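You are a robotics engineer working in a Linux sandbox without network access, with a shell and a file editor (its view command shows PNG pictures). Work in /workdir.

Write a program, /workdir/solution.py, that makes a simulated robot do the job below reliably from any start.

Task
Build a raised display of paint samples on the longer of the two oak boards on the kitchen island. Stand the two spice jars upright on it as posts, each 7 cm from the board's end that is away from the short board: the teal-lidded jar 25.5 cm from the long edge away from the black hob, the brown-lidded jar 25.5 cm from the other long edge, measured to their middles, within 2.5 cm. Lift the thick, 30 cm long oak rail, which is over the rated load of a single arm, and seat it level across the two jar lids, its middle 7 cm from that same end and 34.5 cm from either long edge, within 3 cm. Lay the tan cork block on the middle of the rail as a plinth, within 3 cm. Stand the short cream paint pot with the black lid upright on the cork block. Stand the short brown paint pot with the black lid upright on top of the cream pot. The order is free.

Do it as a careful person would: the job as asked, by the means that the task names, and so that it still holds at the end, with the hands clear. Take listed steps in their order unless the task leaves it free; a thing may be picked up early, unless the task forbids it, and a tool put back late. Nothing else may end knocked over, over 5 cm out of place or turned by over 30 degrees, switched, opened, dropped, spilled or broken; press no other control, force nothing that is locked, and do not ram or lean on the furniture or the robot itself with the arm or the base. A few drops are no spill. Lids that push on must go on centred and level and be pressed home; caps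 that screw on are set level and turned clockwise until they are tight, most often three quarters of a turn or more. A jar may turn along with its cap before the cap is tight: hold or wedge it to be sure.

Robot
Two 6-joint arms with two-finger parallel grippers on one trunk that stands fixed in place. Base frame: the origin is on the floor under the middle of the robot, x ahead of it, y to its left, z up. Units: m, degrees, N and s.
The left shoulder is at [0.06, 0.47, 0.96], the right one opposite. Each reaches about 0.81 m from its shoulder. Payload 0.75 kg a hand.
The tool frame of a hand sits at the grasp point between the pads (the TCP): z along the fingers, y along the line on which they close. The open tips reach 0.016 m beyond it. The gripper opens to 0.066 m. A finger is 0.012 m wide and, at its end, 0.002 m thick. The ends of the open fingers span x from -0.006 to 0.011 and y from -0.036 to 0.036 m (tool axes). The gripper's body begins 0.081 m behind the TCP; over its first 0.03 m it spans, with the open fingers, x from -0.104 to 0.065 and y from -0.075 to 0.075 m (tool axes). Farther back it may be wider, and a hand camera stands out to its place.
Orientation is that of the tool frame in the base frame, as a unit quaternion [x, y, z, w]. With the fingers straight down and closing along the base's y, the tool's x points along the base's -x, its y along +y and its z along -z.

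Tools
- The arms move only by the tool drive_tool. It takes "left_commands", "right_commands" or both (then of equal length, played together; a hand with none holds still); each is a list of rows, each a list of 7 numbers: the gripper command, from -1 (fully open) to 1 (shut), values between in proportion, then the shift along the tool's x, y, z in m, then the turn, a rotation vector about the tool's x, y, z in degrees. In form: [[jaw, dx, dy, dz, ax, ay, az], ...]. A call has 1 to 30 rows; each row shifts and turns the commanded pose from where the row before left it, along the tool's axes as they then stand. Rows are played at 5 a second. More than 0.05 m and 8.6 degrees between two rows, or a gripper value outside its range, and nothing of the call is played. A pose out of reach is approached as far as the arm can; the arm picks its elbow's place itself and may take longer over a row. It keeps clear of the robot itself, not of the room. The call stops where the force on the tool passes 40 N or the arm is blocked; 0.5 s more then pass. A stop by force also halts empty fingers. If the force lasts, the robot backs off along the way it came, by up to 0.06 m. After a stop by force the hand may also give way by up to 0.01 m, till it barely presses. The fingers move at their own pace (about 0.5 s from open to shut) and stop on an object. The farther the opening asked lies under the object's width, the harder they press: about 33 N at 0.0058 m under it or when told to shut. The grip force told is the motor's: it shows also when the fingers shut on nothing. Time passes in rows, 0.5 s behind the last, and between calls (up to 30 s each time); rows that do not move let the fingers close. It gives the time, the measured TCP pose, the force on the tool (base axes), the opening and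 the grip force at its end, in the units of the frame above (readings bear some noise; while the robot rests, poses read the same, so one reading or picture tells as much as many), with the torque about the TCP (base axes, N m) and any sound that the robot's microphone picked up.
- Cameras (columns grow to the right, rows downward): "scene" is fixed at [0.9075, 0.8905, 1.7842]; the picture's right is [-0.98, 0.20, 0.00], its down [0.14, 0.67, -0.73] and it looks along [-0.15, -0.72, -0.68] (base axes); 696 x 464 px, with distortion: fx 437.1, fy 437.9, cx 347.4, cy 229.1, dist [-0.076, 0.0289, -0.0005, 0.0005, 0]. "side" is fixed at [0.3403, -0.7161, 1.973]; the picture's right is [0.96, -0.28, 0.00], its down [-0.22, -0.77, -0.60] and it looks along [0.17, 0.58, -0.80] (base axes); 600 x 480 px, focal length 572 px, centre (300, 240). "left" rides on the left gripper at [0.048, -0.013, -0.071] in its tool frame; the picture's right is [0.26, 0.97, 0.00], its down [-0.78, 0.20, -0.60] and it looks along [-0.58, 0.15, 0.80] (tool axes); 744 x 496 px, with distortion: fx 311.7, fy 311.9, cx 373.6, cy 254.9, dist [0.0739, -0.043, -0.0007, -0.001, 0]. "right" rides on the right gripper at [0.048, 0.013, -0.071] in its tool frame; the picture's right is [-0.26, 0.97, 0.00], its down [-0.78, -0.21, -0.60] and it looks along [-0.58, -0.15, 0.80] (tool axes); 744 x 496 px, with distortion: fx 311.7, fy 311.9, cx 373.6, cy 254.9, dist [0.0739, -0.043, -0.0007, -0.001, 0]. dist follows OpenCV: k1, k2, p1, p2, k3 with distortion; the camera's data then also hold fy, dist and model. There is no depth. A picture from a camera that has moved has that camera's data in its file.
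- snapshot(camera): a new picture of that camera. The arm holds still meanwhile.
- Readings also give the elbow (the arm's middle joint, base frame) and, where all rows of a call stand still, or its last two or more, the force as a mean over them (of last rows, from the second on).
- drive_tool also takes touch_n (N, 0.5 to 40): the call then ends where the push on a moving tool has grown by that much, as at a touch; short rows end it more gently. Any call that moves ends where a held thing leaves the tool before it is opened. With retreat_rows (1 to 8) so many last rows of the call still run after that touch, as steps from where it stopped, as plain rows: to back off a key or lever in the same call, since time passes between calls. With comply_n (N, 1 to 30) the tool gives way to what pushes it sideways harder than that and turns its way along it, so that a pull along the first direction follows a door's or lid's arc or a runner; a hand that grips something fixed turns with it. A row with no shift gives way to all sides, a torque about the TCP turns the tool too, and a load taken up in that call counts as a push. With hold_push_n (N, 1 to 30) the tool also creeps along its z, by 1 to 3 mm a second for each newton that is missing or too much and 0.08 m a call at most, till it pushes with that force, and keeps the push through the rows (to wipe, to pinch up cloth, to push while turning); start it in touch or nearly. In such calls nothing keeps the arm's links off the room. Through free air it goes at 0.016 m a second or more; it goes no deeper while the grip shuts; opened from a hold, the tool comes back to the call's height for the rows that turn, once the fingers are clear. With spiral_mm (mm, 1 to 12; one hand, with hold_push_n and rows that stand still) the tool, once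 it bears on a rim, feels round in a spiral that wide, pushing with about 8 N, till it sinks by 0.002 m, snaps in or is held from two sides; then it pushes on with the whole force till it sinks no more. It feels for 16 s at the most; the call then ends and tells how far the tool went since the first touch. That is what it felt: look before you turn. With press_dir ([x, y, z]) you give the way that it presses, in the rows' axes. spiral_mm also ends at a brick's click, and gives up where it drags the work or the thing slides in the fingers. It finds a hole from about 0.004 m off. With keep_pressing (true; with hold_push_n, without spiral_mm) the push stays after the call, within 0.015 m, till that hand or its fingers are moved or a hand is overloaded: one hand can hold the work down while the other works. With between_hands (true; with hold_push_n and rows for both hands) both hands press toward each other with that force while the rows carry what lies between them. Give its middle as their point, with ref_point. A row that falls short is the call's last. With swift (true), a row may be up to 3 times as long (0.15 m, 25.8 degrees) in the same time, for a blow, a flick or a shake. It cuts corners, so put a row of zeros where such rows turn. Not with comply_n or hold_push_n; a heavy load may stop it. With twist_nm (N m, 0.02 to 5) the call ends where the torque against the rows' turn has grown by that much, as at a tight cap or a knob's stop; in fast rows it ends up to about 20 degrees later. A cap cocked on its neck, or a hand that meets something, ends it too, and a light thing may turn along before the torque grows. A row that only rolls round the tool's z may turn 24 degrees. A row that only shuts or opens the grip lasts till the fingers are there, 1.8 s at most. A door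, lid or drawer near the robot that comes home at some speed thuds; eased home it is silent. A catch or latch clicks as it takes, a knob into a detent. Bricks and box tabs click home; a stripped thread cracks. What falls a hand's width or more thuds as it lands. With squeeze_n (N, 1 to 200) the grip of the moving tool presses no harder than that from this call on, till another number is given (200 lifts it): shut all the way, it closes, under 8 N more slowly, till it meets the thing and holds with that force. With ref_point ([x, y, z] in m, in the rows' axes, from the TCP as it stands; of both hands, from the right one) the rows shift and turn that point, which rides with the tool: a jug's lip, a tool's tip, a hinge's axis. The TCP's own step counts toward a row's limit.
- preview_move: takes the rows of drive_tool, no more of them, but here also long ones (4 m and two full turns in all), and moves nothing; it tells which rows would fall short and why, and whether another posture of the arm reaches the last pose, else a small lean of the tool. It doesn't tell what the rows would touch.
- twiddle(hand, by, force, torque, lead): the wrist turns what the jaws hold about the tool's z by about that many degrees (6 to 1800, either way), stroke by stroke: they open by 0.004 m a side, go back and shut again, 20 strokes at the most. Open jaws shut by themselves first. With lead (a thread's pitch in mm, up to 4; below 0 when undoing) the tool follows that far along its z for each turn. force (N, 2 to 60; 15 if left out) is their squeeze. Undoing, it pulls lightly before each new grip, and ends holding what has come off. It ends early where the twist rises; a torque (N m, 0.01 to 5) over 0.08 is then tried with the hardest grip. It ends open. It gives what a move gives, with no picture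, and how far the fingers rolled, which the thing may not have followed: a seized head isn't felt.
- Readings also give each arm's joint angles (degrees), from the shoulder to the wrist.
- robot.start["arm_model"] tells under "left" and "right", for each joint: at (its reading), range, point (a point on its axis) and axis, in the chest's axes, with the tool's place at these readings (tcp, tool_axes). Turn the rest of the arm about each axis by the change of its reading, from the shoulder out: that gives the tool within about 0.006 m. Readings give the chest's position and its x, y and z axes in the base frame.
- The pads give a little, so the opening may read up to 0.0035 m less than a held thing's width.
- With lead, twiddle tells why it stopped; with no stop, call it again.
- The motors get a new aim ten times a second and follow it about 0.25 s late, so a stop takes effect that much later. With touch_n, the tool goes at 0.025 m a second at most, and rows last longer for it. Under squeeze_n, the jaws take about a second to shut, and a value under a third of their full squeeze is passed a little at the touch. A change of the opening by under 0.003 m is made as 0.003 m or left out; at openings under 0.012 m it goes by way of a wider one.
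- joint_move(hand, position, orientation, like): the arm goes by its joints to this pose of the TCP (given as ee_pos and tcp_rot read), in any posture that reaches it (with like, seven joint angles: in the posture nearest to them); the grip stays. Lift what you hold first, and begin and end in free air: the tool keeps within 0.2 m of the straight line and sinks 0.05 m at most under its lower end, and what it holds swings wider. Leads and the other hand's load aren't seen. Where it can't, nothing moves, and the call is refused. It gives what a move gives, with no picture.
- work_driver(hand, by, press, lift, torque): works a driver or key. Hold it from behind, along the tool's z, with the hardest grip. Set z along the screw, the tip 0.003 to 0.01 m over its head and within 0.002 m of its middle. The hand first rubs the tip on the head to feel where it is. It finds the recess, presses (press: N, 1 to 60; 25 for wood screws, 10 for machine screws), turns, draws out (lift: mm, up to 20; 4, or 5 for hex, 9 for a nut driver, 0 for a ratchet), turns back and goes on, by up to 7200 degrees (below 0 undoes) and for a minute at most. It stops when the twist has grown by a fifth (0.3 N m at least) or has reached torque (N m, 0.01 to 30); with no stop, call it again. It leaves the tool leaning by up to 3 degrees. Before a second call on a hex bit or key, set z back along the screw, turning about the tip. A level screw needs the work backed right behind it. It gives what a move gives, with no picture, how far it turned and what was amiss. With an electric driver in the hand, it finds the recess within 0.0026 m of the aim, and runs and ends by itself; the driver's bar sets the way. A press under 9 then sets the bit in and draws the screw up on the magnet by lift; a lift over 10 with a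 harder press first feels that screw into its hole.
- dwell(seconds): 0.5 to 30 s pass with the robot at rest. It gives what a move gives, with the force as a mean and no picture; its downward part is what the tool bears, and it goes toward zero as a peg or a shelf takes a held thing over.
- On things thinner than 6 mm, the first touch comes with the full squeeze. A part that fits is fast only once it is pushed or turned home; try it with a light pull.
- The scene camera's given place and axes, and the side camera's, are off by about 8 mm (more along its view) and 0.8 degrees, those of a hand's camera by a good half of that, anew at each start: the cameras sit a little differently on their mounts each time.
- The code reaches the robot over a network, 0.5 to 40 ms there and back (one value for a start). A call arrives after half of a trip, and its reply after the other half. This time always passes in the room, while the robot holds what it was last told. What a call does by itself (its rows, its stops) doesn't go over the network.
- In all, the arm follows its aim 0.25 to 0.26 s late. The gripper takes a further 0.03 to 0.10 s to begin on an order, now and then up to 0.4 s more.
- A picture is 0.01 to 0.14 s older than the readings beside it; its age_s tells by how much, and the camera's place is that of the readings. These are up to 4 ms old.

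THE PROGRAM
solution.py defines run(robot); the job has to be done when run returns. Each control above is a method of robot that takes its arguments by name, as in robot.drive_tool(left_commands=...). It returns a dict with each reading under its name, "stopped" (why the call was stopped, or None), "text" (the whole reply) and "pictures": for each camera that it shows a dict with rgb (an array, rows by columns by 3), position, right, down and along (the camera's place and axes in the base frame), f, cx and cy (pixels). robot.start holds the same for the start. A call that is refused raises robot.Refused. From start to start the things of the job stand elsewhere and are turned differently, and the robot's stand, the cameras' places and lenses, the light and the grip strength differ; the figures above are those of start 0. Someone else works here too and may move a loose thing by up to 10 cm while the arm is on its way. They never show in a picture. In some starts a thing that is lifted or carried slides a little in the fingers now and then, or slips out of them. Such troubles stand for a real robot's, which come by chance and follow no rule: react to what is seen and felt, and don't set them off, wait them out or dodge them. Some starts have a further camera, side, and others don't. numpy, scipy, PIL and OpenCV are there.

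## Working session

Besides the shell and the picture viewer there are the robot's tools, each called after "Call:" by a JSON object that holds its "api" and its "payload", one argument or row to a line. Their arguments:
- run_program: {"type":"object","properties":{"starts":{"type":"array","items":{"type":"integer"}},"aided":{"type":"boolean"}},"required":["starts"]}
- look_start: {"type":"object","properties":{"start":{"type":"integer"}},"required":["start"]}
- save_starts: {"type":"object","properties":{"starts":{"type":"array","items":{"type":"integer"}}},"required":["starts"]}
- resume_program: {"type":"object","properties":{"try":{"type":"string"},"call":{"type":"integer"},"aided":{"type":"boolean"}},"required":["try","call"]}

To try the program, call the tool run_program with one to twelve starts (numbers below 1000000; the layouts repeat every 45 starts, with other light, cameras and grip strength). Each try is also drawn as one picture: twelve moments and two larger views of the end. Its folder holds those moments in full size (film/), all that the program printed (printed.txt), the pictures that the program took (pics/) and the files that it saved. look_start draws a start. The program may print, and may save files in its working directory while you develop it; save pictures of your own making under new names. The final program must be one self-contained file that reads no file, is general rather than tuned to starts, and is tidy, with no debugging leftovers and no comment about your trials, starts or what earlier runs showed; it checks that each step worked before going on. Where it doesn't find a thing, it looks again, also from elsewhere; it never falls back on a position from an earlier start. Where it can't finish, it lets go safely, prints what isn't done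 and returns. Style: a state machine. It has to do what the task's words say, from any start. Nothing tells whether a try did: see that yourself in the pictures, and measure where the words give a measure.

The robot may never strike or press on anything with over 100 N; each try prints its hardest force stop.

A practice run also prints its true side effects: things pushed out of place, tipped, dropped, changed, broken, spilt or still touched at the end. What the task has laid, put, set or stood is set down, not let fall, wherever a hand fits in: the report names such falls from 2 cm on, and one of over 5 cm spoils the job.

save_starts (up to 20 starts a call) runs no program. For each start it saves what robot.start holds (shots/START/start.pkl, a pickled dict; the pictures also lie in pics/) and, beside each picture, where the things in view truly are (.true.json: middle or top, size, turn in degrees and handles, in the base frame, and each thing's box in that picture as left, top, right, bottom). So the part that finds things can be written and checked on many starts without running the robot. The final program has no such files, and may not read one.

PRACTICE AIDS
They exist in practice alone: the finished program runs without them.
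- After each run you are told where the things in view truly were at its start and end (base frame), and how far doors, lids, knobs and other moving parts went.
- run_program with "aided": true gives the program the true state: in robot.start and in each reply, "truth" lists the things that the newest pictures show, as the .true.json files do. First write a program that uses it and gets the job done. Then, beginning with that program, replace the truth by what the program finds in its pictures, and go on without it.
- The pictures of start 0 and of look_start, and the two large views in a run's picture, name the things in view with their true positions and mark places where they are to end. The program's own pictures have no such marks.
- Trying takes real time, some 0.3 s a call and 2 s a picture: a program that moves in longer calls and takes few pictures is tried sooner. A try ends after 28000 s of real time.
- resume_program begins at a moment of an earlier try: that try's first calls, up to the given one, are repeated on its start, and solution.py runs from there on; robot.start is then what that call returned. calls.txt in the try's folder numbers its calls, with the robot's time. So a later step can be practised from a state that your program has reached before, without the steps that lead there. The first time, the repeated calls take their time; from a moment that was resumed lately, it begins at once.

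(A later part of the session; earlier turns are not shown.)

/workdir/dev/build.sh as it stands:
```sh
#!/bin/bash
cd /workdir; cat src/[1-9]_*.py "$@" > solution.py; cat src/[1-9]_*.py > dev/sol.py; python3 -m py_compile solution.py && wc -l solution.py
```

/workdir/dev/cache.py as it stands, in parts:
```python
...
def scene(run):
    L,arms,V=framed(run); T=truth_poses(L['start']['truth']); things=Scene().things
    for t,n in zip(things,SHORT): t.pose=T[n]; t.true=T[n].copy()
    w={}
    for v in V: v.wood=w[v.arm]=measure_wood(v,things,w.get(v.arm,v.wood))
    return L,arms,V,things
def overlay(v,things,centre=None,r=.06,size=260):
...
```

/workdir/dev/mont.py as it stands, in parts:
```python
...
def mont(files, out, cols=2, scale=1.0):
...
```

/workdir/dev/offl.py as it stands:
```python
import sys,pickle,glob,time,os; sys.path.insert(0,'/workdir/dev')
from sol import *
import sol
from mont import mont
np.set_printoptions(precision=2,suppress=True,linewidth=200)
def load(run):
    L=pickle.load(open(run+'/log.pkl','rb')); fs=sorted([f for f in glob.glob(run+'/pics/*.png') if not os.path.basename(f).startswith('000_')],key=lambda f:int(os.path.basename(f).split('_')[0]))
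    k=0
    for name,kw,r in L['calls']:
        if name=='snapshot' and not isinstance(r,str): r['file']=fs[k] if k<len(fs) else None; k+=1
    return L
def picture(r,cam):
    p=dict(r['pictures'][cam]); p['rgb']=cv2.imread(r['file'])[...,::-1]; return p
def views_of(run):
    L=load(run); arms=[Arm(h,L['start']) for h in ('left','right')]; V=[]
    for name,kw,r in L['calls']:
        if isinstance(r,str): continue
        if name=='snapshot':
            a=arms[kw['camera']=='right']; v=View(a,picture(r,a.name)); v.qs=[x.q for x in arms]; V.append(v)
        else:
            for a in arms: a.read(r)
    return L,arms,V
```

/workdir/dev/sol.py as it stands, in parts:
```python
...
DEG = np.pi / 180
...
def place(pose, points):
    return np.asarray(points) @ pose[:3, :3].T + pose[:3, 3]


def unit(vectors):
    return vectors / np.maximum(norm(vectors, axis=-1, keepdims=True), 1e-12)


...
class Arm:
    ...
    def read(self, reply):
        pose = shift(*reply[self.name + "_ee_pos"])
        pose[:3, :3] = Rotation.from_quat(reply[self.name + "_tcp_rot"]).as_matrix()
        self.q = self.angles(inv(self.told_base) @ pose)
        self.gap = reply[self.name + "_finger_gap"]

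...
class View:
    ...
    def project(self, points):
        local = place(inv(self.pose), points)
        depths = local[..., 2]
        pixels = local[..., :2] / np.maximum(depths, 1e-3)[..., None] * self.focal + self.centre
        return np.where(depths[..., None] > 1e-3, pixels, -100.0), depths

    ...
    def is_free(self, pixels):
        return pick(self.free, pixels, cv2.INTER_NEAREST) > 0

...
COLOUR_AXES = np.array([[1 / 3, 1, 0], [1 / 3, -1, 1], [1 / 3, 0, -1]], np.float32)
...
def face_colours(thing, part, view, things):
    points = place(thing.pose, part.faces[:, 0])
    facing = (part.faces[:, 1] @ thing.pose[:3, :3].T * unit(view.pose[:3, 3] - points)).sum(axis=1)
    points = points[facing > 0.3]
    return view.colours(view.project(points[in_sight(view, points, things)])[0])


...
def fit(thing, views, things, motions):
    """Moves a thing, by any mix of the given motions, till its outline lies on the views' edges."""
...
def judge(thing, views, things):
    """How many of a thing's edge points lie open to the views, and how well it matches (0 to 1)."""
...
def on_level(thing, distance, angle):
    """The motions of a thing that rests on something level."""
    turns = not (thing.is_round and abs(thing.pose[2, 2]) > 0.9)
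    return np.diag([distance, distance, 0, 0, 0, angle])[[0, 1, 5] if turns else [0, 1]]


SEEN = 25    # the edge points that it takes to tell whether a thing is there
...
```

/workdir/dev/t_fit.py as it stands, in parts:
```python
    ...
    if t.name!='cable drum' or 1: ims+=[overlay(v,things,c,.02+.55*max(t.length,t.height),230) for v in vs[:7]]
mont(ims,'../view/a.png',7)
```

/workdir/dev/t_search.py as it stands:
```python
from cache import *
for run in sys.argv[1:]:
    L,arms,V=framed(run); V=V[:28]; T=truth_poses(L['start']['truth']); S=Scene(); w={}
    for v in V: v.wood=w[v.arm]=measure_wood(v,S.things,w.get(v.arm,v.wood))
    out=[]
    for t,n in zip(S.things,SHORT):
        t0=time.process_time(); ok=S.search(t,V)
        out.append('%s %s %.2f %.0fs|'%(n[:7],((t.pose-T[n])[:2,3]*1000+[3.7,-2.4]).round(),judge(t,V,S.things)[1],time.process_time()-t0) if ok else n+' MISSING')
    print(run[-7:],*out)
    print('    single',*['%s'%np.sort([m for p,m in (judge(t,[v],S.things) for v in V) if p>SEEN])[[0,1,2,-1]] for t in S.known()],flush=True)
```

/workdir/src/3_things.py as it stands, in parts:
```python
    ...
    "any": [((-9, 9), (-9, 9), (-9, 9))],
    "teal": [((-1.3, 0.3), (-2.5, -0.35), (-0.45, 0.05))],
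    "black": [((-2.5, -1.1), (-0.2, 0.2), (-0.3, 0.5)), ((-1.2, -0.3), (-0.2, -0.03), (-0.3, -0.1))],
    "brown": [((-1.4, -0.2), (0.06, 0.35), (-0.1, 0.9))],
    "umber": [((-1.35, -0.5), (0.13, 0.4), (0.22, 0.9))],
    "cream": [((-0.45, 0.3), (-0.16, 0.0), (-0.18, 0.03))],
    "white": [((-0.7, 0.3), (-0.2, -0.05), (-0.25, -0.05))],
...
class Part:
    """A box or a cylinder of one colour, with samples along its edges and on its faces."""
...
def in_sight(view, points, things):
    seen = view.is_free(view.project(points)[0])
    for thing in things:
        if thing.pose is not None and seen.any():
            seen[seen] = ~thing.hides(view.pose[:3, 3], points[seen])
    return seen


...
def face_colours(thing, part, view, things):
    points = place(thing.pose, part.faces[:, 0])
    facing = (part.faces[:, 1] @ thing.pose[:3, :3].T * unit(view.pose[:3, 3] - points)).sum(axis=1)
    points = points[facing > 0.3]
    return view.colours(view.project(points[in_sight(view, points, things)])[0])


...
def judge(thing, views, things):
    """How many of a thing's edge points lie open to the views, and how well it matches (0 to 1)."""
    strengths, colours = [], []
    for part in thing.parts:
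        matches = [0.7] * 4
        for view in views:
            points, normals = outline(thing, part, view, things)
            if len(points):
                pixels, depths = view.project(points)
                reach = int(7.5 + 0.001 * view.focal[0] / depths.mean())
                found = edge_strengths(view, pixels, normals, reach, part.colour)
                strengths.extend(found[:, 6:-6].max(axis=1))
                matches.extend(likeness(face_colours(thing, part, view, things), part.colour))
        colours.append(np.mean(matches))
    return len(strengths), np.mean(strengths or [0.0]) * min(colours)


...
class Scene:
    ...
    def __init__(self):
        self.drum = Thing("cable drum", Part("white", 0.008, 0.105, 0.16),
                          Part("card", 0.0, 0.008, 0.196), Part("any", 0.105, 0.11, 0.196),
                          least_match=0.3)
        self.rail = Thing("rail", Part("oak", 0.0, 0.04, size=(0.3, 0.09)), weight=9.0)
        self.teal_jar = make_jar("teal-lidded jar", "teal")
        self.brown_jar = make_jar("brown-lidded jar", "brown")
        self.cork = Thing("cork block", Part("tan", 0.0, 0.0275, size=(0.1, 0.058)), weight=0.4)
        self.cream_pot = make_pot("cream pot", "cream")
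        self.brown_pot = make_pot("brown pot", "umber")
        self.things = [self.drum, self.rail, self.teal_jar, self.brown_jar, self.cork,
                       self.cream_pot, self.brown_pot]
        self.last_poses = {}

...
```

```bash
cd /workdir/dev; cat > t_worst.py <<'E'
from cache import *
R={}
for run in sys.argv[1:]:
    L,arms,V,things=scene(run)
    for t in things: fit(t,V,things,on_level(t,.008,2*DEG))
    for t in things[1:]:
        for v in V:
            n,m=judge(t,[v],things)
            if n>SEEN and m<.55:
                im=overlay(v,[],t.middle,.02+.55*max(t.length,t.height),200)
                cs=[np.log(face_colours(t,p,v,things)+.1)@COLOUR_AXES for p in t.parts]
                for i,tx in enumerate(['%s m%.2f d%.2f n%d'%(run[-2:],m,norm(t.middle-v.pose[:3,3]),n)]+['%.2f %.2f %.2f'%tuple(np.median(c,0)) for c in cs if len(c)]):
                    cv2.putText(im,tx,(2,14+i*15),0,.45,(255,0,0),1,cv2.LINE_AA)
                R.setdefault(t.name,[]).append((m,im))
ims=[]
for k,r in R.items():
    r.sort(key=lambda x:x[0]); n=16 if 'cream' in k else 8; r=r[::max(1,len(r)//n)][:n]; ims+=[x[1] for x in r]+[0*r[0][1]]*(n-len(r))
mont(ims,'../view/a.png',8)
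E
python3 t_worst.py ../runs/008_start{1,2,31,32} ../runs/007_start26
```

```text
(no output)
```

View /workdir/view/a.png

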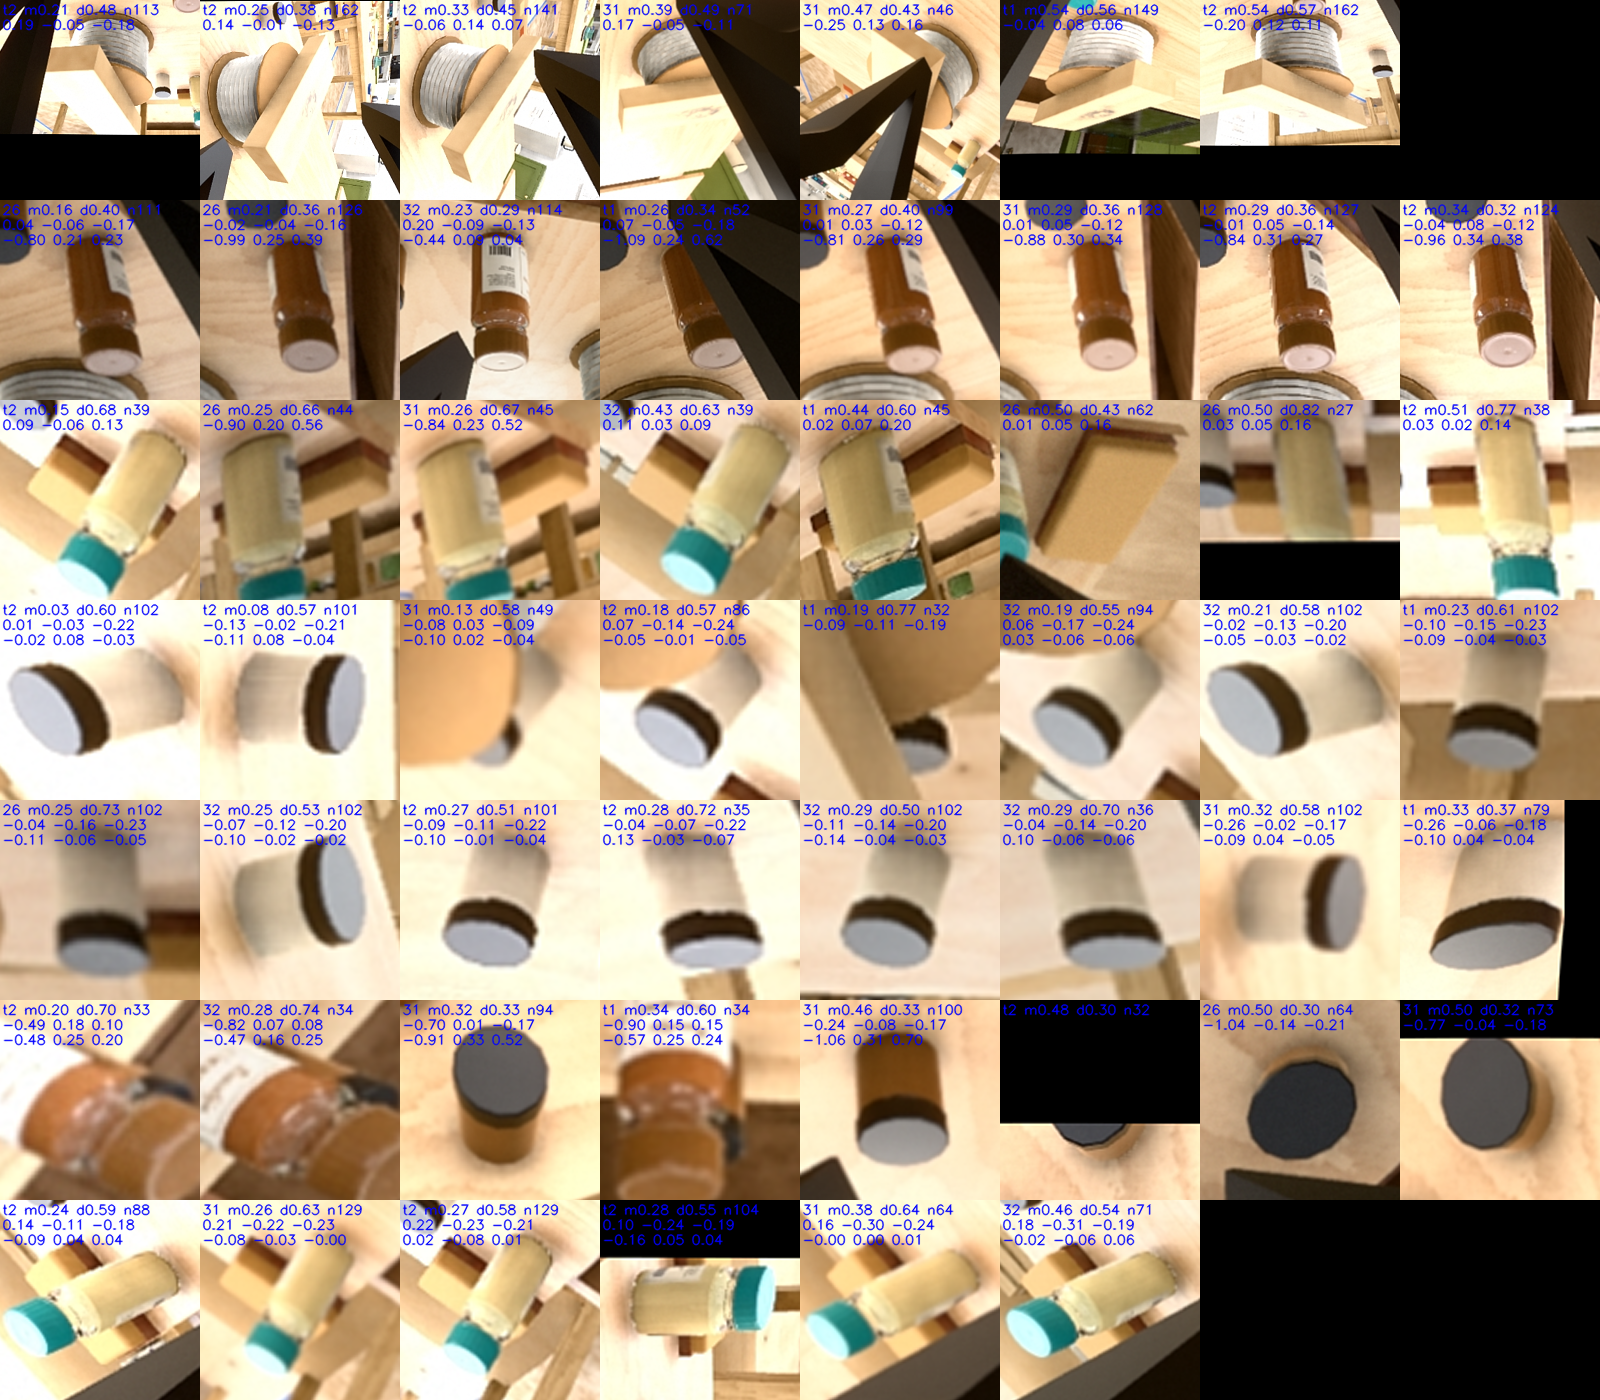

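```bash
cd /workdir; python3 - <<'E'
s=open('src/3_things.py').read()
s=s.replace('''    seen = view.is_free(view.project(points)[0])
    for thing''','''    """Which points lie open to a view, and near enough to be made out."""
    seen = view.is_free(view.project(points)[0]) & (norm(points - view.pose[:3, 3], axis=1) < 0.46)
    for thing''')
s=s.replace("points = points[facing > 0.3]","points = points[facing > np.where(normals[:, 2] > 0.7, 0.6, 0.3)]    # tops gleam from aslant")
s=s.replace('''    points = place(thing.pose, part.faces[:, 0])
    facing = (part.faces[:, 1] @ thing.pose[:3, :3].T * unit(view.pose[:3, 3] - points)).sum(axis=1)''','''    points, normals = place(thing.pose, part.faces[:, 0]), part.faces[:, 1] @ thing.pose[:3, :3].T
    facing = (normals * unit(view.pose[:3, 3] - points)).sum(axis=1)''')
s=s.replace('((-1.2, -0.3), (-0.2, -0.03), (-0.3, -0.1))','((-1.2, -0.3), (-0.2, 0.02), (-0.3, 0.0))')
s=s.replace('"cream": [((-0.45, 0.3), (-0.16, 0.0), (-0.18, 0.03))]','"cream": [((-0.6, 0.3), (-0.16, 0.08), (-0.18, 0.08))]')
s=s.replace('"teal": [((-1.3, 0.3), (-2.5, -0.35), (-0.45, 0.05))]','"teal": [((-1.3, 0.3), (-2.5, -0.28), (-0.45, 0.05))]')
s=s.replace('"brown": [((-1.4, -0.2), (0.06, 0.35), (-0.1, 0.9))]','"brown": [((-1.5, -0.18), (0.05, 0.35), (-0.1, 0.9))]')
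s=s.replace('Part("tan", 0.0, 0.0275, size=(0.1, 0.058)), weight=0.4)','Part("tan", 0.014, 0.0275, size=(0.1, 0.058)),\n                          Part("any", 0.0, 0.014, size=(0.1, 0.058)), weight=0.4)')
s=s.replace("matches = [0.7] * 4","matches = [0.85] * 6")
open('src/3_things.py','w').write(s)
E
bash dev/build.sh; cd dev; export OMP_NUM_THREADS=1; (python3 t_search.py ../runs/008_start{1,2,8} &  python3 t_search.py ../runs/008_start{31,32} ../runs/007_start40; wait)
```

```text
854 solution.py
start31 drum [ 2. -1.] 0.59 2s| rail [ 2. -1.] 0.83 0s| teal ja [3. 1.] 0.93 0s| brown j [-1. -0.] 0.88 1s| cork [1. 0.] 0.84 1s| cream p [2. 0.] 0.83 1s| brown p [-1. -0.] 0.81 1s|
    single [0.45 0.61 0.62 0.79] [0.36 0.53 0.59 0.9 ] [0.77 0.79 0.81 0.92] [0.49 0.72 0.72 0.91] [0.7  0.71 0.75 0.9 ] [0.69 0.72 0.78 0.83] [0.43 0.47 0.59 0.9 ]
_start1 drum [ 0. -0.] 0.45 1s| rail [ 0. -0.] 0.90 1s| teal ja [0. 1.] 0.93 0s| brown j [-0. -0.] 0.84 1s| cork [0. 0.] 0.91 1s| cream p [ 1. -0.] 0.77 1s| brown p [-1.  0.] 0.78 1s|
    single [0.33 0.38 0.4  0.78] [0.61 0.68 0.77 0.92] [0.72 0.78 0.82 0.92] [0.59 0.63 0.64 0.89] [0.75 0.79 0.8  0.9 ] [0.63 0.66 0.69 0.81] [0.64 0.65 0.67 0.83]
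_start2 drum [-0. -1.] 0.44 2s| rail [-1. -0.] 0.67 6s| teal ja [-1. -0.] 0.92 1s| brown j [-0. -1.] 0.83 1s| cork [-3. -0.] 0.81 1s| cream p [-2. -1.] 0.81 1s| brown p [-0. -1.] 0.82 1s|
    single [0.21 0.26 0.49 0.79] [0.15 0.21 0.47 0.91] [0.78 0.8  0.82 0.9 ] [0.36 0.73 0.78 0.94] [0.2  0.78 0.8  0.91] [0.55 0.7  0.72 0.83] [0.33 0.55 0.63 0.9 ]
start32 drum [ 1. -1.] 0.59 2s| rail [0. 0.] 0.91 0s| teal ja [-1. -0.] 0.93 1s| brown j [-0. -1.] 0.85 0s| cork [-2.  0.] 0.71 8s| cream p [-1. -0.] 0.83 1s| brown p [ 0. -1.] 0.85 1s|
    single [0.55 0.55 0.58 0.76] [0.74 0.74 0.75 0.93] [0.74 0.79 0.8  0.91] [0.69 0.7  0.75 0.93] [0.19 0.22 0.71 0.88] [0.68 0.71 0.72 0.83] [0.58 0.61 0.73 0.89]
_start8 drum MISSING rail MISSING teal ja [-1.  0.] 0.93 0s| brown j [2. 0.] 0.87 1s| cork [-2.  0.] 0.92 1s| cream p [-0.  0.] 0.80 1s| brown p [ 2. -0.] 0.83 0s|
    single [0.74 0.77 0.8  0.9 ] [0.6  0.68 0.69 0.91] [0.77 0.78 0.8  0.9 ] [0.58 0.64 0.67 0.84] [0.57 0.61 0.71 0.89]
start40 drum [1. 1.] 0.51 2s| rail [1. 1.] 0.91 1s| teal ja [-1.  2.] 0.93 0s| brown j [0. 0.] 0.75 1s| cork [-1.  1.] 0.80 9s| cream p [-0.  1.] 0.82 1s| brown p [ 0. -0.] 0.81 1s|
    single [0.32 0.42 0.53 0.76] [0.65 0.77 0.79 0.91] [0.77 0.79 0.82 0.92] [0.55 0.58 0.58 0.89] [0.68 0.69 0.72 0.81] [0.69 0.71 0.73 0.84] [0.56 0.65 0.65 0.85]
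```

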